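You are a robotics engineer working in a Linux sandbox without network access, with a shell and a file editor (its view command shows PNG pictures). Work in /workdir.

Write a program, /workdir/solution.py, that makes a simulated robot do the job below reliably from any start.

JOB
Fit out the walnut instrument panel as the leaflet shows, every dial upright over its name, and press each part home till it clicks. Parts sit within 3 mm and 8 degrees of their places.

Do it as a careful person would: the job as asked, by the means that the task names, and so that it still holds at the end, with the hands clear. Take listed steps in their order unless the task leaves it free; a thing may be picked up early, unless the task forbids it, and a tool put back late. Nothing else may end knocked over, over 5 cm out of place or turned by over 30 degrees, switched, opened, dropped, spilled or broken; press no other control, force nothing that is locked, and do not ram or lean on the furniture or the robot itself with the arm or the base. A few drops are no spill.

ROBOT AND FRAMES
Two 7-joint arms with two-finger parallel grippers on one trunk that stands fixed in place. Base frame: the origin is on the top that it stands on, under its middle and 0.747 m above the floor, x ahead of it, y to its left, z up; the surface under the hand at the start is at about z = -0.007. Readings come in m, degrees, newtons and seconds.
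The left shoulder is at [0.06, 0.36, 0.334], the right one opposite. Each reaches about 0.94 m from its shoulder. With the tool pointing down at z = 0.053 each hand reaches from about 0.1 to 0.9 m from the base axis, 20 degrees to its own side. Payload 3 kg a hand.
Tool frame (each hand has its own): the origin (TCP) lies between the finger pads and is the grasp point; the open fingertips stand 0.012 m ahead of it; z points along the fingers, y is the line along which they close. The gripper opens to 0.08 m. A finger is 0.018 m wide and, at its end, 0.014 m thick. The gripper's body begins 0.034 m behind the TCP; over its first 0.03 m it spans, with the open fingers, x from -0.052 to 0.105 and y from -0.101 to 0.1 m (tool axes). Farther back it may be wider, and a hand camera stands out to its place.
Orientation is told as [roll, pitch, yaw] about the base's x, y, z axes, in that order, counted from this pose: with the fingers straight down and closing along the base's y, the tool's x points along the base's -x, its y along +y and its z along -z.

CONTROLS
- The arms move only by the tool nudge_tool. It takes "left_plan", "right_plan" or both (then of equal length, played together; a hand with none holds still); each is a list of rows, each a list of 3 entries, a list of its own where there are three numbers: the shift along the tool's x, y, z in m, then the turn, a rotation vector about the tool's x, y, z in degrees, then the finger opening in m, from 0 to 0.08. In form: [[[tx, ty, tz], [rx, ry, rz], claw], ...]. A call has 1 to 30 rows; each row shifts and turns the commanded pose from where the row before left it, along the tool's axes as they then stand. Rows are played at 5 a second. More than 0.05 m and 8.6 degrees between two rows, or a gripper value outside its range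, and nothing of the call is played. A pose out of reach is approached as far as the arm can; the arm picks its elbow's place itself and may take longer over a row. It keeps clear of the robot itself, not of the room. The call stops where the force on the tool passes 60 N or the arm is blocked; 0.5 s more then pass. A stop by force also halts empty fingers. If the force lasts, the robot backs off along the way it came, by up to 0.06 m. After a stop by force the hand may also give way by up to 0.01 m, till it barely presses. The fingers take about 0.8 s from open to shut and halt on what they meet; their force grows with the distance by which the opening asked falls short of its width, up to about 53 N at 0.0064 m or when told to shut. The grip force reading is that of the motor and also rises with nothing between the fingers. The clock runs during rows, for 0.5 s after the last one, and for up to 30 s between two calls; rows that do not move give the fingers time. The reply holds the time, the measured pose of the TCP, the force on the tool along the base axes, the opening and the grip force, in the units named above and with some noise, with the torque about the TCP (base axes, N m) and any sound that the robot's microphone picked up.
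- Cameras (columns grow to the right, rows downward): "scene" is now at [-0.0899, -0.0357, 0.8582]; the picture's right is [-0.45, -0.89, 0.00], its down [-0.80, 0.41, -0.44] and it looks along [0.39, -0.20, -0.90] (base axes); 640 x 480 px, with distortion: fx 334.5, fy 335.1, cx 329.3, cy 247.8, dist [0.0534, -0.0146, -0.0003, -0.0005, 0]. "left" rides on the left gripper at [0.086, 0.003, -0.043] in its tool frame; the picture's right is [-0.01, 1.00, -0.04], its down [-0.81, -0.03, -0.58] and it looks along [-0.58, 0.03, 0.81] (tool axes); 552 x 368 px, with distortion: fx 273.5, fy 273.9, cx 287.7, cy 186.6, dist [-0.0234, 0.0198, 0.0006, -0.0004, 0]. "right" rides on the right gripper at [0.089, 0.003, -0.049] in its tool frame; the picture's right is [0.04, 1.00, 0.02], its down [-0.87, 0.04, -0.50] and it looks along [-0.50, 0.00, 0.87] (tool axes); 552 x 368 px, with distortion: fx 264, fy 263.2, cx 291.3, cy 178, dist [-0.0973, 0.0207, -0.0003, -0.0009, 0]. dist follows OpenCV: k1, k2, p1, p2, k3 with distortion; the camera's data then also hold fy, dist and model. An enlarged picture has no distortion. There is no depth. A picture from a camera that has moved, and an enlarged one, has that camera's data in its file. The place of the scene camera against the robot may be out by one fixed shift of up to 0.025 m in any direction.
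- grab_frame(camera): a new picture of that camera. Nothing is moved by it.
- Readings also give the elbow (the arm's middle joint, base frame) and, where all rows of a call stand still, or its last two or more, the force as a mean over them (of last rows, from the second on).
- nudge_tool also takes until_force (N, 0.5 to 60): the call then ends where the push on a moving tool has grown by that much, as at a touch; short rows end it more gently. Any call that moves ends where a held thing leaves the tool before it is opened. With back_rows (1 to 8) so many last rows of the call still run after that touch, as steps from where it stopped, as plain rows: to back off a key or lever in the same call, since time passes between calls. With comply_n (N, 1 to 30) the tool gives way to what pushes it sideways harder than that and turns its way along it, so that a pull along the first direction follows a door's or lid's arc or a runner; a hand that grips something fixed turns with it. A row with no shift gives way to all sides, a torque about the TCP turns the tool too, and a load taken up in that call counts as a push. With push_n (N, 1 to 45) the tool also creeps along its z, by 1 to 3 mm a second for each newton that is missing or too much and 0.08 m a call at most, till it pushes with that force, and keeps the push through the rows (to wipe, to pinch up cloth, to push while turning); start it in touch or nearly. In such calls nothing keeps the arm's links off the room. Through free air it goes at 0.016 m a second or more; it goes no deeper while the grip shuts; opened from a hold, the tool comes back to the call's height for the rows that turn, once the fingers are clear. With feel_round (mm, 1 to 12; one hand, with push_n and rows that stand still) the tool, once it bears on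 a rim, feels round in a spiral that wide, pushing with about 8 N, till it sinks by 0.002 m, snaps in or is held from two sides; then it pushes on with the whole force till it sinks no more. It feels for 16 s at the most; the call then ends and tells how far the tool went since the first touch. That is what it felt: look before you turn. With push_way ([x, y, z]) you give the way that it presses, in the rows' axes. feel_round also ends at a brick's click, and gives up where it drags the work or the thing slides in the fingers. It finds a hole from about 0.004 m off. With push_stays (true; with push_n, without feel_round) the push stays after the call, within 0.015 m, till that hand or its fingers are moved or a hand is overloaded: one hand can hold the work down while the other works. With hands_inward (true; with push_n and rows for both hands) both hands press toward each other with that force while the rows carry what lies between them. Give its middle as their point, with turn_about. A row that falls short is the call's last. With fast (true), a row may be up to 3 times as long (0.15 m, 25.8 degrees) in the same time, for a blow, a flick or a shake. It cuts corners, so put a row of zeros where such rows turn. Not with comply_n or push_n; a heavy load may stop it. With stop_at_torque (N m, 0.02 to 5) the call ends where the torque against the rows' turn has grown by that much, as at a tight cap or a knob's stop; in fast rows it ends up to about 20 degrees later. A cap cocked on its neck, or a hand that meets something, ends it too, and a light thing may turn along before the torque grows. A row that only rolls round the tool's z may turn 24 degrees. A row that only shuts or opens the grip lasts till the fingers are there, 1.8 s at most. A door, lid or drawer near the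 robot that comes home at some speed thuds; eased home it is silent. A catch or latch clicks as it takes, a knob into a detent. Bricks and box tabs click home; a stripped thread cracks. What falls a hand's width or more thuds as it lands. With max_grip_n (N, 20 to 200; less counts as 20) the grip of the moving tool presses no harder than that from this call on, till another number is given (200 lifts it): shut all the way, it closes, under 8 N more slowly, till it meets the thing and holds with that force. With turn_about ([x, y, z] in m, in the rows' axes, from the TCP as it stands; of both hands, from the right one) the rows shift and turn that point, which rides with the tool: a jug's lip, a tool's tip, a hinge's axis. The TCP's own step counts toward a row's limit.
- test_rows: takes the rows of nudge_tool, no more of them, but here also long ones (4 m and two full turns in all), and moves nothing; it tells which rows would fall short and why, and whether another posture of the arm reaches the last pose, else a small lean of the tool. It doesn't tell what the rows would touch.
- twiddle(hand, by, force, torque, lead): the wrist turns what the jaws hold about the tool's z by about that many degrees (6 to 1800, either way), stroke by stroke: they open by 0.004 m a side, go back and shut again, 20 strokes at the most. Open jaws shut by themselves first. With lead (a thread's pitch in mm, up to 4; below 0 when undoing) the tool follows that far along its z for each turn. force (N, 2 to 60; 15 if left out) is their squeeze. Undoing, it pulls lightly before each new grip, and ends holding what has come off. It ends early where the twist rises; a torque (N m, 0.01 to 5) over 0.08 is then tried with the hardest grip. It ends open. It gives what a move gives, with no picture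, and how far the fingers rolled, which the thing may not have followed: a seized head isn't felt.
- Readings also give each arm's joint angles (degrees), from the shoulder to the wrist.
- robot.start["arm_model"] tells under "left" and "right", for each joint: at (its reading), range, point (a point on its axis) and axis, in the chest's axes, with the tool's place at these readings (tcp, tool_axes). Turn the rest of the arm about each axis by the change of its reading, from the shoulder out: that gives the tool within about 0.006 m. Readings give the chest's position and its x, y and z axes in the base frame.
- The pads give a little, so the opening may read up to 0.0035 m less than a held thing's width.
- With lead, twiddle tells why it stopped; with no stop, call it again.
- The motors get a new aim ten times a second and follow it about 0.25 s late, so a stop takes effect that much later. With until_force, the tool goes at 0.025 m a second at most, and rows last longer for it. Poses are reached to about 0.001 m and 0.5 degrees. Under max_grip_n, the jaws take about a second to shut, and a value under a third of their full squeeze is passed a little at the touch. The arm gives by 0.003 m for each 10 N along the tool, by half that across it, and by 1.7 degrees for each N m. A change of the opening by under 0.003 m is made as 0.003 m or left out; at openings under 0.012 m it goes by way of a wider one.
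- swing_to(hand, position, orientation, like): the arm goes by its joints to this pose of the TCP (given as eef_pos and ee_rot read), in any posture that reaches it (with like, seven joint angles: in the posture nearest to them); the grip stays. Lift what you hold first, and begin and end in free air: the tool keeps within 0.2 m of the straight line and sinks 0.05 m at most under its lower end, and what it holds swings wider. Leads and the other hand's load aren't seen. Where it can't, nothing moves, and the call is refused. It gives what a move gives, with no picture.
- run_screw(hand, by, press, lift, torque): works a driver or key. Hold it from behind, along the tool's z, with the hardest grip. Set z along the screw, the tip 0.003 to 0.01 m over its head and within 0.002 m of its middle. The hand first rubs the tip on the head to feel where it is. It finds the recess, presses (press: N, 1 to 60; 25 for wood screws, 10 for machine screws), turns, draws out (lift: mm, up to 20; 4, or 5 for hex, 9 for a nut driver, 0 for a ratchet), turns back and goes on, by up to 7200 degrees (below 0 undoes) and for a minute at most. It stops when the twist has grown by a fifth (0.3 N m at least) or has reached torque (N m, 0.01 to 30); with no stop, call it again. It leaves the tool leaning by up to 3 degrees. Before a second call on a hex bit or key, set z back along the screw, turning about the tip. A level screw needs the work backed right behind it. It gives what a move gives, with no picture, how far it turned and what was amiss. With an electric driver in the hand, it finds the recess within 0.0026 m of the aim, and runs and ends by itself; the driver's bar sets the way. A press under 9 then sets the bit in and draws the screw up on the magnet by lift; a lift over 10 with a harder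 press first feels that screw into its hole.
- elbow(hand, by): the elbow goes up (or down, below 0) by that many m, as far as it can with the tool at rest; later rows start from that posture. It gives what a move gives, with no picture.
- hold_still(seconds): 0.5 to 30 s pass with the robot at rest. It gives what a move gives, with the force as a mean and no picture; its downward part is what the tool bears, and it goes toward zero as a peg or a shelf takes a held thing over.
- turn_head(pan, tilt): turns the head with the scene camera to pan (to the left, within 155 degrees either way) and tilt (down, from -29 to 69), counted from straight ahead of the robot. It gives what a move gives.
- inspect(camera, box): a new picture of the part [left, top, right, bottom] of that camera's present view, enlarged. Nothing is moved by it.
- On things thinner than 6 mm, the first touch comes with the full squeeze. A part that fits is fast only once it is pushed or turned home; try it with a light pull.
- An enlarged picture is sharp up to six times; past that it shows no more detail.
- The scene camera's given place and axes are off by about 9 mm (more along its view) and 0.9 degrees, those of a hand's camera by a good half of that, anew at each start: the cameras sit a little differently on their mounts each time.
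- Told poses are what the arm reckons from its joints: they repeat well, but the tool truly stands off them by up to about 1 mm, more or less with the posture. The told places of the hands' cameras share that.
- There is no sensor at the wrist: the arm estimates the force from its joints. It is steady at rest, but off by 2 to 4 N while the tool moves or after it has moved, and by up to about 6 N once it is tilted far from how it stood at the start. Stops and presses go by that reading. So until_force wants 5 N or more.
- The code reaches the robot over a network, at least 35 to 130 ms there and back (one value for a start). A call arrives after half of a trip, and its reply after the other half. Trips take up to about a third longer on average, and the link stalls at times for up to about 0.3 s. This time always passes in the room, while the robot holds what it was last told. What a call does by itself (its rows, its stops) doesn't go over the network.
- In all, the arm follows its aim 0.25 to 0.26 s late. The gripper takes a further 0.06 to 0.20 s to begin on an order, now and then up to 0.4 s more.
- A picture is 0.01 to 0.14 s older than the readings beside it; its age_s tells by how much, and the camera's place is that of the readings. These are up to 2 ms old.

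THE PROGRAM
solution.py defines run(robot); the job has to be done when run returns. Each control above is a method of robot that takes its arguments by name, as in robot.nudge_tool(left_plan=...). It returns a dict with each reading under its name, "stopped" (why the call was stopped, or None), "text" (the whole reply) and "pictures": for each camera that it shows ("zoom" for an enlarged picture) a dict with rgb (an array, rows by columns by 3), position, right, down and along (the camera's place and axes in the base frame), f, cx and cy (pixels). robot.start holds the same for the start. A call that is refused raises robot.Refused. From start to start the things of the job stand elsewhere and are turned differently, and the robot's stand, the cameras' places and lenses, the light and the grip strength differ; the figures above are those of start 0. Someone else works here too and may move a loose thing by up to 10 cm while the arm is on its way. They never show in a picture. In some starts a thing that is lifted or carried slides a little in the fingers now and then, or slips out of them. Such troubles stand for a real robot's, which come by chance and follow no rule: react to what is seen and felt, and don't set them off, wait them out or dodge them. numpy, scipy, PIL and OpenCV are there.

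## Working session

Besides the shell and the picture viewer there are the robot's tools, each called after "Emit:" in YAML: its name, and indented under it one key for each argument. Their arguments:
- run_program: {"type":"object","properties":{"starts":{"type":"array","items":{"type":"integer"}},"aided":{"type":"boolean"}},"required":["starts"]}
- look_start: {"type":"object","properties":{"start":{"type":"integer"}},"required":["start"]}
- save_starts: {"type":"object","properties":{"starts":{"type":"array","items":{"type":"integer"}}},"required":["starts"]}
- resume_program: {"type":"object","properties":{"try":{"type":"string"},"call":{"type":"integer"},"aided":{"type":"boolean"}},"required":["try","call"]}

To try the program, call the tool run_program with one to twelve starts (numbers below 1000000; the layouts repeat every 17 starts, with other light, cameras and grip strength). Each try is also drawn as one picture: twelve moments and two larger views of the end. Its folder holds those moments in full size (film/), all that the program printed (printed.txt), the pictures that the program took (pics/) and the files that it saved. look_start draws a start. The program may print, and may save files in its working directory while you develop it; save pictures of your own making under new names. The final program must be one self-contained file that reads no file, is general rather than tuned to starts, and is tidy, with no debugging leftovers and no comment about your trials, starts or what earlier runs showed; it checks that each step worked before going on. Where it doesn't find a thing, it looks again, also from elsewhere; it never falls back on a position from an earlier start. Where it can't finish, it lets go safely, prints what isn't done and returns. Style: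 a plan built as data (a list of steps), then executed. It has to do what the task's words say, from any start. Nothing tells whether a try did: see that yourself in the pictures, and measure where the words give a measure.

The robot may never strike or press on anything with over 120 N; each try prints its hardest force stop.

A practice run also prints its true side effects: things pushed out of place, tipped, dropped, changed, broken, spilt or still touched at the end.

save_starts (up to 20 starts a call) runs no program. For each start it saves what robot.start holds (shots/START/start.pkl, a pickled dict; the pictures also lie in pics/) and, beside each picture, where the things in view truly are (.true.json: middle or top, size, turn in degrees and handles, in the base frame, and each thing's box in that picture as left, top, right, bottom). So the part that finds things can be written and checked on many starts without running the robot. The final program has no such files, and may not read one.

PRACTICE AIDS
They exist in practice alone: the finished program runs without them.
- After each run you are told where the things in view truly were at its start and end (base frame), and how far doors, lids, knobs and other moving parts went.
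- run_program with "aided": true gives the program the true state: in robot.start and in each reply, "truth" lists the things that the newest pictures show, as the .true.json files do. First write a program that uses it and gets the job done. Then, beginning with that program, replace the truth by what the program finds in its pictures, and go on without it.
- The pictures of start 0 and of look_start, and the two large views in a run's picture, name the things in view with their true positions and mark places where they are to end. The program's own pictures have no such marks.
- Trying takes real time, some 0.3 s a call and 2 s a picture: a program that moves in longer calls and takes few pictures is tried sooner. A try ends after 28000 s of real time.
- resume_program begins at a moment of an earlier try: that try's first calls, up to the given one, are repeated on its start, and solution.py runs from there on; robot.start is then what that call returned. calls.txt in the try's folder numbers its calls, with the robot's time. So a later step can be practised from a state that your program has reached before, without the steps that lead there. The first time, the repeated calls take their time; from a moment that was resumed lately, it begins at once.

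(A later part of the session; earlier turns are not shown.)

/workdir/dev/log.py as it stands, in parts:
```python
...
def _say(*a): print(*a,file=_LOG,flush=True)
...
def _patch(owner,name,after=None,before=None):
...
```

```bash
cd /workdir && cat dev/src/50_plan.py; cat dev/log.py dev/x12.py dev/sab.py dev/x14.py; cat dev/rec.sh; ls runs; du -sh runs
```

```text
# ---------------------------------------------------------------- choosing poses

def shell(low, high, spacing):
    """Points on the faces of a box."""
    grid = np.stack(np.meshgrid(*(np.linspace(a, b, int((b - a) / spacing) + 2) for a, b in zip(low, high))), -1)
    return grid[((grid == low) | (grid == high)).any(-1)]


PALM = 0.031        # how far behind the TCP the gripper's body begins
WRIST = np.vstack([arc(radius, side, 0, 342, 20) for radius, side in ((46, -50), (48, 0), (48, 50), (48, 100), (27, 127))]) * MM


class Hand:
    """A gripper at one opening, with what it holds: the room it takes up and the poses that suit it."""

    def __init__(self, arms, name, opening, load=()):
        self.limb, self.bases, self.opening = arms.limb[name], [limb.shoulder for limb in arms.limb.values()], opening
        y, eye = opening / 2 / MM, arms.eye[name] / MM
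        half = np.vstack([shell((-9, y, -8), (9, y + 15, 12), 4),
                          shell((-10.5, y + 8, -17), (10.5, y + 21, -8), 6),
                          shell((-10.5, y + 10, -35), (10.5, y + 27, -17), 6),
                          shell((-23, 0, -115), (23, 103, -PALM / MM), 9),
                          shell((-53, 0, -86), (0, 18, -44), 9),
                          shell((0, 0, -100), (eye[0] + 28, 21, eye[2] + 11), 9),
                          shell((-34, 0, -150), (34, 90, -108), 15),
                          *(arc(47, z, 0, 180, 10) for z in range(-280, -100, 25))]) * MM
        self.points = np.vstack([half, half * [1, -1, 1], *load])

    def bulk(self, pose, posture, swivels=(-7, 7)):
        """Points on the gripper and on the forearm, which may stand turned about the tool by these angles."""
        points = moved(self.points, pose)
        if posture is None:
            return points
        (elbow, wrist, _), flange, along = posture, self.limb.flange(pose), pose[1][:, 2]
        outward = unit(flange - wrist)
        housing = wrist - flange + WRIST @ [along, outward, np.cross(along, outward) * np.sign(self.limb.shoulder[1])]
        housing = flange + np.vstack(housing @ turn_about(np.outer(np.radians(swivels), along)))
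        forearm = np.vstack([housing + share * (elbow - wrist) for share in (0, 0.2, 0.45)])
        return np.vstack([points, forearm[apart(forearm, self.limb.shoulder) > 0.22]])

    def lift(self, room, pose):
        """How far to raise a pose to pass there, however the elbow has sagged."""
        return room.lift(self.bulk(pose, self.limb.posture(pose), (-45, -22, 0, 22, 45)))

    def strain(self, room, pose):
        """What speaks against a pose: 0 for an easy one with room all round, infinite for an impossible one."""
        radius = apart(self.limb.flange(pose), self.limb.shoulder)
        possible = 0.285 < radius < 0.78 and room.depths(moved(self.points, pose))[0] <= 0
        posture = self.limb.posture(pose) if possible else None
        if posture is None:
            return np.inf
        slack = self.limb.slack(posture[2])
        if slack[6] < 12 or slack[3:].min() < 5:
            return np.inf
        bulk = self.bulk(pose, posture)
        worries = [(0.34 - radius) / 0.012, (radius - 0.7) / 0.03, (40 - slack[6]) / 10, (20 - slack[4:6].min()) / 5]
        worries += [(0.11 - apart(bulk[bulk[:, 2] < 0.125], base).min(initial=1)) / 0.004
                    for base in self.bases if apart(pose[0], base) < 0.24]
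        worries += [(0.15 - apart(bulk, base).min()) / 0.01
                    for base in self.bases if base is not self.limb.shoulder and apart(pose[0], base) < 0.35]
        return np.maximum(worries, 0).sum() + room.crowding(bulk)

    def route(self, room, start, goal):
        """The legs of a way that rises, passes over everything and comes straight down on the goal."""
        def arch(*stops):
            poses = [pose for pair in zip(stops, stops[1:]) for pose in level_route(self.limb, *pair)]
            return arched(poses, [self.lift(room, pose) for pose in poses])

        def crown(poses):
            return max(pose[0][2] for pose in poses)

        if apart(start[0], goal[0]) < 0.01 and np.allclose(start[1], goal[1], atol=0.1):
            return [start, [raised(goal, crown([start, goal]) - goal[0][2])], goal]
        poses = arch(start, goal)
        if crown(poses) > max(crown([start, goal]) + 0.05, 0.25):
            detour = arch(start, *(self.limb.drawn_in(pose, 0.45) for pose in (start, goal)), goal)
            poses = detour if crown(detour) < crown(poses) - 0.03 else poses
        return [poses[0], poses, goal]


EASY_LEANS = (0, 8, 16, 23, 30, 35, 40, 45, -8, -15, -22)
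ALL_LEANS = range(-38, 66, 4)
TO_TAKE, TO_LET_GO = 0.011, 0.006       # how much wider than a part the fingers open


@dataclass
class Hold:
    """One way to hold a part."""
    cost: float
    grip: tuple         # the tool's pose in the part's own frame
    spins: np.ndarray   # how far the grip may be turned about the part when it is taken
    width: float
    opening: float
    rough: bool = False  # whether the part may turn as the fingers close


@dataclass
class Transfer:
    """One way to take a part and set it down elsewhere."""
    cost: float
    hand: str
    part: Part
    hold: Hold
    spin: float
    goal: tuple         # the part's pose as it is let go
    seat: tuple         # None for a goal on the table


def lowest_edge(axes):
    """From the TCP to the middle of the fingertips' lowest edge, or of their ends where those lie level."""
    return axes @ [-0.009 * np.sign(axes[2, 0]) * (abs(axes[2, 0]) > 0.05), 0, 0.012]


def grip_at(depth, turn, lean, roll=0.0):
    axes = tool_axes(turn, lean, roll)
    return (-depth - lowest_edge(axes)[2]) * UP, axes


def lean_of(axes):
    return np.degrees(np.arctan2(axes[2, 0], -axes[2, 2]))


def lean_cost(lean):
    return max(lean / 14, -lean / 10)


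def seat_pose(kind, seat, panel, short=0.0):
    """The pose of a part in its seat, `short` nominal millimetres from home."""
    return panel.at(*seat, kind.seated + short), turn_z(panel.yaw)


class Planner:
    """Weighs the ways to move one part, in a room that does not hold it."""

    def __init__(self, arms, room, panel, kind, thorough):
        self.arms, self.room, self.panel, self.kind = arms, room, panel, kind
        self.scale = panel.scale * MM
        self.leans, self.stride = (ALL_LEANS, 7.5) if thorough else (EASY_LEANS, 15)
        self.spins = np.arange(0, 360, kind.symmetry or self.stride)
        self.hand = functools.cache(functools.partial(Hand, arms))

    def width(self, turn, points=None):
        return np.ptp((self.kind.points if points is None else points) @ turn_z(turn)[:, 1]) * self.scale

    def upright_holds(self, makeshift):
        """Holds on a standing part. The makeshift ones, shallow or askew, only do to move it on the table."""
        kind = self.kind
        styles = [(2 * rank, depth, 0) for rank, depth in enumerate(kind.holds)]
        sides = [(0, turn, 0) for turn in np.arange(0, max(kind.symmetry, 1), 90 if kind.symmetry == 180 else self.stride)]
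        if makeshift:
            styles += [(2.5 + abs(roll) / 6, kind.holds[-1] - 4, roll) for roll in (0, -9, 9) if kind.holds[-1] > 10]
        if makeshift and kind.symmetry == 180:
            sides += [(cost, sign * turn, sign * skew) for sign in (-1, 1) for cost, turn, skew in
                      ((0.5, 0, 11), (0.5, 90, 12), (1, 90, 24), (1.5, 34, 0), (2, 24, 0), (2, 45, 0))]
        return [Hold(first + second + lean_cost(lean), grip_at(depth * self.scale, turn, lean, roll), self.spins + skew,
                     self.width(turn), min(self.width(turn + skew) + TO_TAKE, OPEN))
                for (first, depth, roll), (second, turn, skew), lean in itertools.product(styles, sides, self.leans)]

    def low_grip(self, hand, part, point, axes):
        """The grip that has a point of the part between the pads, with the hand clear of the ground; None if there is none."""
        tool = raised((point, axes), max(self.room.depths(moved(hand.points, (point, axes)))[0] + 1.2 * MM, 0))
        on_pads = (np.abs(moved(point, inverted(tool))) < np.array([6.5, 2, 9.5]) * MM).all()
        under_palm = moved(part.body(self.panel.scale), inverted(tool))[:, 2].min() > -PALM
        return composed(inverted(part.pose), tool) if on_pads and under_palm else None

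    def fallen_holds(self, part):
        """Holds across a part that lies or stands on its head: by its widest place or by its foot."""
        kind, best = self.kind, {}
        widest = kind.points[kind.points[:, 1] > kind.points[:, 1].max() - 0.1]
        places = [(0, widest[:, 2].mean()), (2, 3.5 - kind.length)]
        turns = range(0, 360, 90 if kind.symmetry == 180 else 15)
        for (extra, level), lean, turn, name in itertools.product(places, range(-178, 180, 4), turns, HANDS):
            point, axes = composed(part.pose, (level * self.scale * UP, tool_axes(turn, lean)))
            if abs(axes[2, 1]) < 0.16 and ALL_LEANS[0] <= lean_of(axes) <= ALL_LEANS[-1]:
                hand = self.hand(name, min(self.width(turn) + TO_TAKE, OPEN))
                grip = self.low_grip(hand, part, point, axes)
                cost = hand.strain(self.room, composed(part.pose, grip)) if grip else np.inf
                if cost < best.get((level, lean, name), [np.inf])[0]:
                    width = self.width(turn, kind.points[kind.points[:, 2] < level + 14])
                    best[level, lean, name] = cost, Hold(extra + lean_cost(lean_of(axes)) / 3, grip, np.zeros(1), width, hand.opening)
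        return [hold for _, hold in best.values()]

    def rough_holds(self, part):
        """Holds round the middle of a fallen part from any side, to get it out of a corner."""
        for yaw, lean in itertools.product(range(0, 360, 10), (0, 10, 20, 30, 40, -10, -20)):
            axes = tool_axes(yaw + bearing(part.pose[1][:, 2]), lean)
            width = round(2 * np.abs((part.body(self.panel.scale) - part.middle) @ axes[:, 1]).max(), 3)
            grip = self.low_grip(self.hand(HANDS[0], width + TO_LET_GO), part, part.middle, axes)
            if grip and width + TO_LET_GO <= OPEN:
                yield Hold(1 + 3 * abs(np.sin(np.radians(2 * yaw))) + lean_cost(lean), grip, np.zeros(1), width, width + TO_LET_GO, True)

    def feasible(self, hand, grip, places):
        """The cost, the tool's yaw and the index for each of these (cost, pose of the part) that the hand can reach."""
        tools = [composed(pose, grip) for _, pose in places]
        costs = [extra + hand.strain(self.room, tool) for (extra, _), tool in zip(places, tools)]
        return [(cost, bearing(-tool[1][:, 0]), index) for index, (cost, tool) in enumerate(zip(costs, tools)) if cost < np.inf]

    def transfers(self, part, holds, goals_for, seat=None):
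        """For each hand and hold that is not much worse than the best, the easiest ways to its (cost, goal)."""
        ways = []
        for hold, name in itertools.product(sorted(holds, key=lambda hold: hold.cost), HANDS):
            spare = min([way.cost for way in ways], default=np.inf) + 1.5 - hold.cost
            picks = [(0, spun(part.pose, spin)) for spin in hold.spins if spare > 0]
            picks = self.feasible(self.hand(name, hold.opening), hold.grip, picks)
            goals = [goal for goal in goals_for(hold.grip) if goal[0] < spare - min(picks)[0]] if picks else []
            sets = self.feasible(self.hand(name, hold.width + TO_LET_GO), hold.grip, goals)
            now, taken = bearing(-self.arms.aim[name][1][:, 0]), []
            pairs = sorted((first + second + (abs(wrap(here - now)) + abs(wrap(there - here))) / 250, (here, there), pick, goal)
                           for (first, here, pick), (second, there, goal) in itertools.product(picks, sets))
            for cost, yaws, pick, goal in pairs[:40]:
                if len(taken) < 3 and all(np.abs(wrap(np.subtract(yaws, other))).max() > 10 for other in taken):
                    taken.append(yaws)
                    ways.append(Transfer(hold.cost + cost, name, part, hold, hold.spins[pick], goals[goal][1], seat))
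        return sorted(ways, key=lambda way: way.cost)

    def to_seat(self, part, seat):
        """A part is let go before the fingers meet the panel, or earlier still where its neighbours leave no room."""
        def goals_for(grip):
            short = max(1.2 - (grip[0] + lowest_edge(grip[1]))[2] / self.scale - kind.seated, 0)
            return [(more / 3, spun(seat_pose(kind, seat, self.panel, short + more), spin))
                    for more in (0, 6, 12) if short + more < kind.stem - 7 for spin in self.spins]

        kind = self.kind
        if part.upright:
            return self.transfers(part, self.upright_holds(False), goals_for, seat)
        return [] if kind.symmetry == 360 else self.transfers(part, self.fallen_holds(part), goals_for, seat)

    def free_spots(self, count):
        """Places on the table, well clear of everything and handy for both arms."""
        spots = level_grid((0.25, 0.56), (-0.7, 0.7), self.panel.table, 0.02).reshape(-1, 3)
        spots = spots[np.abs(self.panel.local(spots)[:, 0]) < 470]
        reach = np.array([np.abs(apart(spots, limb.shoulder) - 0.47) for limb in self.arms.limb.values()])
        gaps = self.room.gaps(spots)
        merit = np.where(gaps > self.kind.radius * self.scale + 0.025, np.minimum(gaps, 0.1) - 0.2 * reach.min(0), -np.inf)
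        for _ in range(count):
            if np.isfinite(merit.max()):
                yield spots[merit.argmax()]
                merit[apart(spots, spots[merit.argmax()]) < 0.15] = -np.inf

    def by_way_of_table(self, part, seat):
        """Ways to set a standing part down where it can be taken afresh; their costs include the way on to the seat."""
        kind, goals = self.kind, []
        onward = Planner(self.arms, self.room, self.panel, kind, False)
        for spot, yaw in itertools.product(self.free_spots(5), np.arange(0, max(kind.symmetry, 1), kind.symmetry / 4 or 1)):
            stop = Part(kind, kind.resting(spot, turn_z(self.panel.yaw + yaw), self.panel.scale))
            goals += [(way.cost + 2, spun(stop.pose, spin)) for way in onward.to_seat(stop, seat)[:1] for spin in onward.spins]
        return self.transfers(part, self.upright_holds(True), lambda grip: goals)

    def to_rights(self, part):
        """Ways to set a fallen part down on its foot, or failing that on its side or as it is, with room round it."""
        @functools.cache
        def onward(spot, heading):
            """How hard it is to take the part at a flat angle once it lies there."""
            point = spot + turn_z(heading)[:, 0] * kind.length / 3 * self.scale + max(kind.radius * self.scale, 0.018) * UP
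            return min(10, *(self.hand(name, OPEN / 2).strain(self.room, (point, tool_axes(heading + turn, lean)))
                             for name in HANDS for turn, lean in ((0, 50), (180, -22))))

        def all_round(cost, axes):
            for spot, yaw in itertools.product(spots, range(0, 360, 30)):
                pose = kind.resting(spot, turn_z(yaw) @ axes, self.panel.scale)
                yield cost + (onward(tuple(spot), round(bearing(pose[1][:, 2]))) if abs(axes[2, 2]) < 0.7 else 0), pose

        def goals_for(grip):
            for (cost, tilt, play), off in itertools.product(rests, (0, -0.5, 0.5, -1, 1)):
                axes = tipped(tilt + off * play) @ turn_z(90 - bearing(grip[1][:, 1]))
                if ALL_LEANS[0] <= lean_of(axes @ grip[1]) <= ALL_LEANS[-1]:
                    yield from all_round(cost + 1.5 * abs(off) + lean_cost(lean_of(axes @ grip[1])) / 3, axes)

        kind, spots = self.kind, list(self.free_spots(4))
        rests = [(2, 0, 0.4 * kind.topples)] * (kind.topples > 8) + [(20, kind.lies, 20), (20, -kind.lies, 20)]
        return (self.transfers(part, self.fallen_holds(part), goals_for)
                or self.transfers(part, self.rough_holds(part), lambda grip: all_round(30, part.pose[1])))

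    def to_table(self, part, seat):
        if not part.upright:
            return self.to_rights(part)
        return self.by_way_of_table(part, seat) if self.kind.topples > (8 if self.leans is ALL_LEANS else 18) else []




# ======== dev logger
import pickle, time as _time
_LOG=open('log.txt','w'); _M=open('measures.pkl','wb'); _CTX={}
def _say(*a): print(*a,file=_LOG,flush=True)
def _f(v,k=1000,n=1): return '['+' '.join('%.*f'%(n,x*k) for x in np.ravel(v))+']'
def _patch(owner,name,after=None,before=None):
    old=getattr(owner,name) if owner else globals()[name]
    def new(*a,**k):
        if before: before(*a,**k)
        r=old(*a,**k)
        if after: after(r,*a,**k)
        return r
    if owner: setattr(owner,name,new)
    else: globals()[name]=new
def _played(r,A,h,rows,goal=None,**o):
    R=A.reading; p=A.pose(h); extra={k:v for k,v in R.items() if not k.startswith(('left_','right_','left joints','right joints','chest','head','pictures','text','time','stopped','stops','truth'))}
    _say('   %.1f %s n%d'%(R['time'],h[0],len(rows)),_f(p[0]),_f(tool_angles(p[1]),1,0),'e'+_f(p[0]-goal[0]) if goal else '','F'+_f(A.force(h),1,0),'w%.1f/%.0f'%(A.width(h)*1000,R[h+'_grip_force']),o or '',(R['stopped'] or '').replace('the force on the tool changed by as much as was asked; the commanded pose now li','TOUCH'+' '*100)[:110].strip(),extra or '')
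_patch(Arms,'play',_played)
def _unreached(r,A,h,poses):
    if not r:
        t=A.robot.test_rows(**{h+'_plan':[A.row(h,*q) for q in zip([A.aim[h],*poses],poses)]})
        _say('   test_rows: no',h,[str(v)[:260] for k,v in t.items() if 'short' in k])
_patch(Arms,'reaches',_unreached)
class _Spy:
    def __init__(s,r): s._r=r
    def __getattr__(s,n):
        a=getattr(s._r,n)
        if n not in('inspect',): return a
        def f(**k):
            R=a(**k); _CTX['truth']=R.get('truth'); return R
        return f
_old_arms=Arms.__init__
Arms.__init__=lambda A,r: _old_arms(A,_Spy(r))
def _truly(pose):
    T=_CTX.get('truth')
    if isinstance(T,dict): T=T.get('things') or sum([v.get('things',[]) if isinstance(v,dict) else v for v in T.values() if isinstance(v,(list,dict))],[])
    T=[t for t in T or [] if isinstance(t,dict) and 'foot_top_z' in t and max(t['size'])<0.07]
    if not T: return ''
    t=min(T,key=lambda t:np.linalg.norm(np.r_[t['centre'][:2],t['foot_top_z'][1]]-pose[0]))
    return 'TRUE %s d%s yaw %s/%.0f tilt %s'%(t['name'],_f(np.r_[t['centre'][:2],t['foot_top_z'][1]]-pose[0],1000,0),t.get('yaw'),bearing(pose[1][:,0]),t.get('tilt'))
def _elbow(A,h,t):
    post=A.limb[h].posture(A.aim[h])
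    if post is not None and np.linalg.norm(post[0]-A.reading[h+'_elbow'])>t: _say('   elbow off %.2f'%np.linalg.norm(post[0]-A.reading[h+'_elbow']),A.joints(h))
_patch(Arms,'raise_elbow',lambda r,A,h,t:_elbow(A,h,t),_elbow)
def _measured(r,pieces,guess,scale,view,reach,frame=np.eye(3)):
    if 'kind' not in _CTX: return
    _say('   measure',_CTX['stage'],_f((r[0][0]-guess[0])@frame),_f(Rotation.from_matrix(r[0][1]@guess[1].T).as_rotvec(degrees=True)@frame,1),'share %.2f'%r[1],_truly(r[0]))
    pickle.dump(dict(_CTX,guess=guess,scale=scale,views=[v.__dict__ for v in view],reach=reach,frame=frame,result=r),_M); _M.flush()
_patch(None,'measure',_measured)
_patch(None,'dial_turned',lambda r,kind,pose,*a: 'kind' in _CTX and _say('   dial turn %.1f agreement %.2f'%(bearing((pose[1].T@r[0][1])[:,0]),r[1])))
for _n,_v in list(vars(Handling).items()):
    if callable(_v) and _n not in ('__init__','at_pick','over_pick','over_goal','load','in_reach','holds','look_at','steep_over'):
        def _b(H,*a,_n=_n,**k): _CTX.update(stage=_n,kind=H.kind.name,panel=H.panel.__dict__,goal=H.way.goal); _say('  '+_n)
        _patch(Handling,_n,before=_b)
def _chosen(r,F,kind,seat,*a):
    w=r.way; _CTX['seat']=seat; _say('==',kind.name,seat,w.hand,'direct' if w.seat else 'RELAY','cost %.1f'%w.cost,'grip',_f(tool_angles(w.hold.grip[1]),1,0),'spin',w.spin,'from',_f(w.part.pose[0],1000,0),'width %.1f'%(w.hold.width*1000))
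    if not w.part.upright: _say('   note: tilt %.0f -> %.0f, lean %.0f -> %.0f'%(_tilt(w.part.pose),_tilt(w.goal),lean_of(w.part.pose[1]@w.hold.grip[1]),lean_of(w.goal[1]@w.hold.grip[1])),'to',_f(w.goal[0],1000,0))
_patch(Fitter,'choose',_chosen)
_patch(None,'adjust',lambda r,p,m,v,d: _say('adjust',d,r[1],_f(r[0].origin),'%.2f %.4f'%(r[0].yaw,r[0].scale),[_f(m[h]) for h in HANDS]))
_SV={}
_patch(Workplace,'calibrate',lambda r,W,views,d: _SV.update(views=views))
def _furnished(r,W,points,views):
    pickle.dump(dict(start=dict(W.arms.robot.start),panel=W.panel.__dict__,mounts=W.arms.mount,points=points,fixtures=W.fixtures,loose=[(p.kind.name,p.pose) for p in W.loose],blocks=[(k.name,p.pose) for k,p in W.blocks.items()],views=[v.__dict__ for v in _SV['views']]),open('survey.pkl','wb'))
    _say('furnished',len(points),len(W.loose))
_patch(Workplace,'furnish',_furnished)
_old_init=Trouble.__init__
def _trouble(self,*a): _old_init(self,*a); _say('!! TROUBLE',*a)
Trouble.__init__=_trouble
_patch(Workplace,'look_round',lambda r,W,s: _say('   looked round',_f(s,1000,0),[(p.kind.name,_f(p.pose[0],1000,0)) for p in W.loose if apart(p.pose[0],s)<0.15],'missing',[k.name for k in W.missing()]),lambda W,s:_CTX.pop('kind',0))
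def _tilt(p): return np.degrees(np.arccos(np.clip(p[1][2,2],-1,1)))
_X=open('examined.pkl','wb'); _EX=[]
_patch(None,'examined',lambda r,p,s,views: _EX.append((r,views)))
def _examine(r,W,g):
    best=sorted(_EX,key=lambda e:-e[0][1])
    _say('   note: examine',g.kind.name,_f(g.middle,1000,0),'%.0f ->'%_tilt(g.pose),'FOUND %.0f'%_tilt(W.loose[-1].pose) if r else 'no',' '.join('%.2f/%.0f'%(e[0][1],_tilt(e[0][0].pose)) for e in best[:4]),_truly((g.middle,g.pose[1])))
    if _EX: pickle.dump(dict(kind=g.kind.name,guess=g.pose,views=[v.__dict__ for v in _EX[0][1]],found=W.loose[-1].pose if r else None),_X); _X.flush()
_patch(Workplace,'examine',_examine,lambda W,g:(_CTX.pop('kind',0),_EX.clear()))

# dev: go on with later stages whatever happens
def execute(plan, fitter, refused, _old=execute):
    for stage in sorted({s.stage for s in plan}): _old([s for s in plan if s.stage==stage],fitter,refused)

# ======== dev saboteur: lets the held part go in mid carry
_SAB=dict(when=lambda H: False,armed=False); _srng=np.random.default_rng(int(_time.time()))
_patch(Handling,'take',lambda r,H: _SAB.update(armed=_SAB['when'](H)))
_old_play=Arms.play
def _sab_play(A,h,rows,goal=None,**o):
    if _SAB['armed'] and len(rows)>6:
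        _SAB['armed']=False; k=int(_srng.integers(3,min(len(rows),_SAB.get('late',16))))
        w=min(A.width(h)+0.02,0.08); rows=(rows+A.rest(h,3))[:k+3]
        _old_play(A,h,rows[:k]+[[a,b,w] for a,b,c in rows[k:]]); _old_play(A,h,A.rest(h,6)); _say('   note: DROPPED at row',k)
        A.reading=dict(A.reading,stopped='the held thing left the tool'); return False
    return _old_play(A,h,rows,goal,**o)
Arms.play=_sab_play
def _things():
    T=_CTX.get('truth')
    if isinstance(T,dict): T=T.get('things') or sum([v.get('things',[]) if isinstance(v,dict) else v for v in T.values() if isinstance(v,(list,dict))],[])
    return [t for t in T or [] if isinstance(t,dict) and 'foot_top_z' in t and max(t['size'])<0.1]
def _named(kind,t):
    return all(w in t['name'] for w in kind.name.replace('volts','volt').split())

# closed-loop recovery test: each step's first lift may be dropped
_SEEN=set()
def _when(H):
    key=(H.kind.name,_CTX['seat']); new=key not in _SEEN; _SEEN.add(key)
    return new and _srng.random()<_ODDS.get(H.kind.name.split()[-1],0.5)
_ODDS=dict(gauge=0.7,clock=0.7,jewel=0.35,rocker=0.4,knob=0.6,ferrule=0.5,pull=0.6)
_SAB['when']=_when; _SAB['late']=14
_old_print=print
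def print(*a,**k):
    if 'file' in k or 'Put off' not in a[0]: _old_print(*a,**k)
#!/bin/bash
# recovery view of a run
python3 dev/sum.py "$@" | grep -v "DROPPED at\|thud" | sed -E 's/ [tcs]\.[0-9]{2}//g; s/the (left|right) hand was the held thing left the tool/DROP/; s/   note: / /; s/ yaw [-0-9.]+\/[-0-9]+//; s/ SNAP@.\([^)]*\)/ SNAP/' | cut -c1-150 | uniq
002_start2
003_start2
004_start2
007_start0
007_start11
007_start16
007_start7
008_start0
009_start2
010_start2
011_start0
011_start9
012_start1
012_start2
012_start3
012_start4
012_start5
012_start6
012_start7
012_start8
013_start10
013_start11
013_start12
013_start13
013_start14
013_start15
013_start16
014_start2
015_start2
016_start2
017_start2
018_start2
019_start2
020_start2
021_start4
022_start2
023_start2
024_start0
024_start2
024_start4
025_start2
026_start2
027_start2
028_start2
029_start2
030_start5
031_start4
032_start18
032_start20
032_start23
032_start24
032_start25
032_start26
033_start23
034_start23
035_start23
036_start4
037_start27
037_start28
037_start29
037_start30
038_start27
039_start28
040_start29
4.0G	runs
```

```bash
cd /workdir && cat >> dev/log.py <<'EOF'
class _Cap(BaseException): pass
def _capped(A,*a,**k):
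    if A.reading['time']>_CTX.get('cap',3000): _say('!! CAP'); raise RuntimeError('dev cap')
_patch(Arms,'play',before=_capped)
EOF
cat dev/t20.py; cat dev/sum.py; cat dev/brief.py; tail -3 runs/032_start18/log.txt | cut -c1-200; grep -n "rocker" runs/040_start29/log.txt | head -40 | cut -c1-200
```

```text
# usage: t20.py run 'python filter on m'  -> v/a.png overlays
exec(open('/workdir/dev/lib.py').read())
KINDS={k.name:k for ks in LAID_OUT.values() for k in ks}
ims=[]
for i,m in enumerate(stream(glob.glob(f'runs/{sys.argv[1]}*/measures.pkl')[0])):
    kind,stage,share=m['kind'],m['stage'],m['result'][1]
    if eval(sys.argv[2]):
        v=mk(m['views'][-1]); K=KINDS[kind]
        im=draw(v,K.pieces if stage!='take' else K.head,m['result'][0],m['scale'],other=m['guess'],size=int(sys.argv[3]) if len(sys.argv)>3 else 330).copy()
        cv2.putText(im,'%d %s %s %.2f'%(i,kind[:6],stage[:5],share),(2,12),0,0.45,(255,255,0),1); ims.append(im)
put('a',tile(ims,min(len(ims),4)))
import sys,re,glob
# one line per transfer: take offset/share, hold offset/tilt/share, touches in insertion, press
for a in sys.argv[1:] or [sorted(glob.glob('runs/*'))[-1][5:8]]:
  for d in sorted(glob.glob('runs/%03d_start'%int(a.split(':')[0])+(a.split(':')[1] if ':' in a else '*'))):
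    print('#',d); stage=''; out=''
    for l in open(d+'/log.txt'):
        l=l.rstrip(); n=lambda k: re.findall(r'\[([^\]]*)\]',l)[k].split()
        if l.startswith('=='):
            print(out); m=re.match(r'== (.*) \((-?\d+),.*\) (\w)\w+ (\w+) cost (\S+) grip \[(\S+) (\S+) (\S+)\]',l)
            out='%s %s %s%s c%s g%s/%s'%(m[1].replace(' gauge','').replace('choke ',''),m[2],m[3].upper(),'' if m[4]=='direct' else ' '+m[4],m[5],m[6],m[7])+('' if float(m[8])==0 else '/'+m[8])
        elif re.match(r'  \w',l): stage=l.strip()
        elif l.startswith('   measure'):
            s=re.search(r'share (\S+)',l)[1]; v=list(map(float,n(0))); r=list(map(float,n(1)))
            big=max(map(abs,v))>1.2 or max(map(abs,r))>2
            out+=' %s%s'%(l.split()[1][:1],s[1:])+(' %s%s'%(v,r) if big else '').replace(', ',' ').replace('-0.0','0').replace('0.0','0')
        elif 'dial turn' in l:
            t,g=l.split()[2],l.split()[4]
            if abs(float(t))>2 or float(g)<.4: out+=' dial %s/%s'%(t,g)
        elif l.startswith('!!') or 'test_rows' in l or 'note' in l: out+='\n   '+l.strip().replace('; the commanded pose is now the measured one','').replace('TROUBLE ','')[:200]
        elif 'looked' in l: out+=' looked, missing'+l.split('missing')[1]
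        elif l.startswith('adjust'): out='cal '+' '.join(l.split()[2:11])
        elif re.match(r'   \d',l):
            if 'snap' in l: out+=' SNAP@%s(%s)'%(stage[:1],' '.join(n(-1)))
            elif 'TOUCH' in l and stage!='press': out+=' !%s%s'%(stage[:1],n(2)[2])
            elif 'TOUCH' in l: pass
            elif ('stopped' in l or 'reach' in l or 'heard' in l): out+='\n   *'+stage+' '+l.strip()[:150]
    print(out)
import sys,re,glob,subprocess
# only the unusual lines of dev/sum.py
out=subprocess.run(['python3','dev/sum.py']+sys.argv[1:],capture_output=True,text=True); print(out.stderr[-500:],end='')
for blk in re.split(r'\n(?=\S)',out.stdout):
    low=[float(x) for x in re.findall(r' [ts](\.\d\d)',blk) if float(x)<.45]
    if blk.startswith('#') or '\n' in blk.strip() or low or 'dial' in blk or ('SNAP' not in blk and 'RELAY' not in blk and not blk.startswith(('pull','cal'))):
        print('\n'.join(re.sub(r"\{'push_n.*",'feel_round',l)[:170] for l in blk.strip().split('\n')))
   952.7 r n3 [278.5 -356.4 95.5] [4 35 0] e[0.0 -0.1 3.0] F[-2 3 13] w0.0/35   {'heard': 'snap'}
   953.9 r n3 [277.7 -356.8 110.5] [4 35 0] e[-0.6 -0.6 -3.2] F[-0 -1 1] w0.0/35   
   957.9 r n17 [308.6 -428.4 699.6] [0 18 -0] e[-1.4 1.6 -0.4] F[0 -2 0] w0.0/35   
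359:   looked round [510 -480 23] [('red rocker', '[438 -380 31]'), ('knob', '[515 -357 15]'), ('clock', '[511 -480 -5]')] missing []
384:   looked round [510 -479 22] [('red rocker', '[438 -380 31]'), ('knob', '[515 -357 15]'), ('clock', '[511 -480 -5]')] missing []
409:   looked round [510 -480 23] [('red rocker', '[438 -380 31]'), ('knob', '[515 -357 15]'), ('clock', '[511 -480 -5]')] missing []
434:   looked round [511 -480 22] [('red rocker', '[438 -380 31]'), ('knob', '[515 -357 15]'), ('clock', '[511 -480 -5]')] missing []
460:   looked round [511 -480 23] [('red rocker', '[438 -380 31]'), ('knob', '[515 -357 15]'), ('clock', '[511 -480 -5]')] missing []
486:   looked round [511 -480 23] [('red rocker', '[438 -380 31]'), ('knob', '[515 -357 15]'), ('clock', '[510 -480 -5]')] missing []
512:   looked round [510 -480 23] [('red rocker', '[438 -380 31]'), ('knob', '[515 -357 15]'), ('clock', '[510 -480 -6]')] missing []
538:   looked round [510 -480 23] [('red rocker', '[438 -380 31]'), ('knob', '[515 -357 15]'), ('clock', '[511 -480 -5]')] missing []
563:   looked round [510 -480 23] [('red rocker', '[438 -380 31]'), ('knob', '[515 -357 15]'), ('clock', '[511 -480 -5]')] missing []
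589:   looked round [511 -479 22] [('red rocker', '[438 -380 31]'), ('knob', '[515 -357 15]'), ('clock', '[511 -479 -5]')] missing []
614:   looked round [511 -480 23] [('red rocker', '[438 -380 31]'), ('knob', '[515 -357 15]'), ('clock', '[511 -479 -5]')] missing []
639:   looked round [511 -479 23] [('red rocker', '[438 -380 31]'), ('knob', '[515 -357 15]'), ('clock', '[511 -479 -5]')] missing []
664:   looked round [511 -479 23] [('red rocker', '[438 -380 31]'), ('knob', '[515 -357 15]'), ('clock', '[511 -479 -5]')] missing []
690:   looked round [511 -480 23] [('red rocker', '[438 -380 31]'), ('knob', '[515 -357 15]'), ('clock', '[511 -479 -5]')] missing []
716:   looked round [511 -479 23] [('red rocker', '[438 -380 31]'), ('knob', '[515 -357 15]'), ('clock', '[511 -479 -5]')] missing []
741:   looked round [511 -479 23] [('red rocker', '[438 -380 31]'), ('knob', '[515 -357 15]'), ('clock', '[511 -479 -5]')] missing []
927:   looked round [259 -259 146] [('black rocker', '[381 -293 31]'), ('orange jewel', '[275 -259 8]')] missing ['clock']
959:== black rocker (-114, -53) right direct cost 1.6 grip [90 16 0] spin 0 from [343 -403 31] width 24.6
962:   measure take [0.4 0.5 0.0] [-0.0 0.0 0.9] share 0.85 TRUE black dash rocker d[-0 -0 0] yaw -73.0/-73 tilt 0
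963:   measure take [0.4 0.5 0.0] [-0.0 0.0 0.9] share 0.85 TRUE black dash rocker d[-0 -0 0] yaw -73.0/-73 tilt 0
965:   measure take [0.1 -0.1 0.0] [0.0 0.0 0.0] share 0.79 TRUE black dash rocker d[-0 -0 0] yaw -73.0/-73 tilt 0
966:   measure take [-0.1 -0.1 0.2] [-0.0 0.0 0.0] share 0.83 TRUE black dash rocker d[-0 -0 -0] yaw -73.0/-73 tilt 0
972:   measure check_hold [0.1 -0.3 0.0] [-0.0 -0.1 0.0] share 0.67 TRUE black dash rocker d[-1 0 1] yaw -87.0/-87 tilt 0
973:   measure check_hold [0.1 -0.3 0.1] [0.0 -0.3 0.0] share 0.67 TRUE black dash rocker d[-1 0 1] yaw -87.0/-87 tilt 0
986:== red rocker (-57, -53) right direct cost 0.4 grip [90 0 0] spin 0 from [438 -380 31] width 24.6
989:   measure take [0.2 0.2 0.0] [-0.0 0.0 0.7] share 0.87 TRUE red dash rocker d[-1 0 0] yaw -70.0/-70 tilt 0
990:   measure take [0.2 0.2 0.0] [-0.0 0.0 0.7] share 0.87 TRUE red dash rocker d[-1 0 0] yaw -70.0/-70 tilt 0
992:   measure take [0.4 0.3 0.0] [0.0 -0.0 -0.1] share 0.82 TRUE red dash rocker d[-1 -0 0] yaw -70.0/-70 tilt 0
993:   measure take [-0.3 -0.0 0.7] [0.0 0.0 -0.0] share 0.84 TRUE red dash rocker d[-0 0 -1] yaw -70.0/-70 tilt 0
1014:   note: examine clock [292 -390 55] 86 -> no 0.24/96 0.18/85 0.15/84 0.13/86 TRUE black dash rocker d[73 94 -24] yaw -29.0/2 tilt 0
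1019:   note: examine clock [573 -178 25] 86 -> no 0.28/94 0.28/85 0.22/88 0.22/88 TRUE red dash rocker d[-54 6 6] yaw -1.0/-88 tilt 0
1041:   note: examine red rocker [519 -172 14] 0 -> FOUND 0 0.74/0 0.74/0 0.38/180 0.35/83 TRUE red dash rocker d[-0 0 17] yaw -1.0/-1 tilt 0
1047:   note: examine black rocker [365 -297 14] 0 -> FOUND 0 0.76/0 0.76/0 0.58/180 0.41/87 TRUE black dash rocker d[-0 1 17] yaw -29.0/-28 tilt 0
1048:   looked round [385 -208 153] [('orange jewel', '[275 -259 8]'), ('red rocker', '[519 -172 32]'), ('black rocker', '[365 -297 31]')] missing ['clock']
1049:!! TROUBLE no hand can bring the red rocker to its seat
1050:== black rocker (57, -53) right RELAY cost 5.2 grip [0 -22 0] spin 180 from [568 -245 31] width 36.3
1053:   measure take [-1.3 0.2 0.0] [-0.0 0.0 -0.8] share 0.68 TRUE black dash rocker d[1 0 0] yaw -90.0/-90 tilt 0
1054:   measure take [-1.3 0.2 0.0] [-0.0 0.0 -0.8] share 0.68 TRUE black dash rocker d[1 0 0] yaw -90.0/-90 tilt 0
1057:   measure take [0.2 0.6 0.0] [-0.0 0.0 0.5] share 0.57 TRUE black dash rocker d[1 -1 0] yaw -90.0/-89 tilt 0
1058:   measure take [0.1 -0.1 0.4] [-0.0 -0.0 0.3] share 0.48 TRUE black dash rocker d[1 0 -0] yaw -90.0/-89 tilt 0
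```

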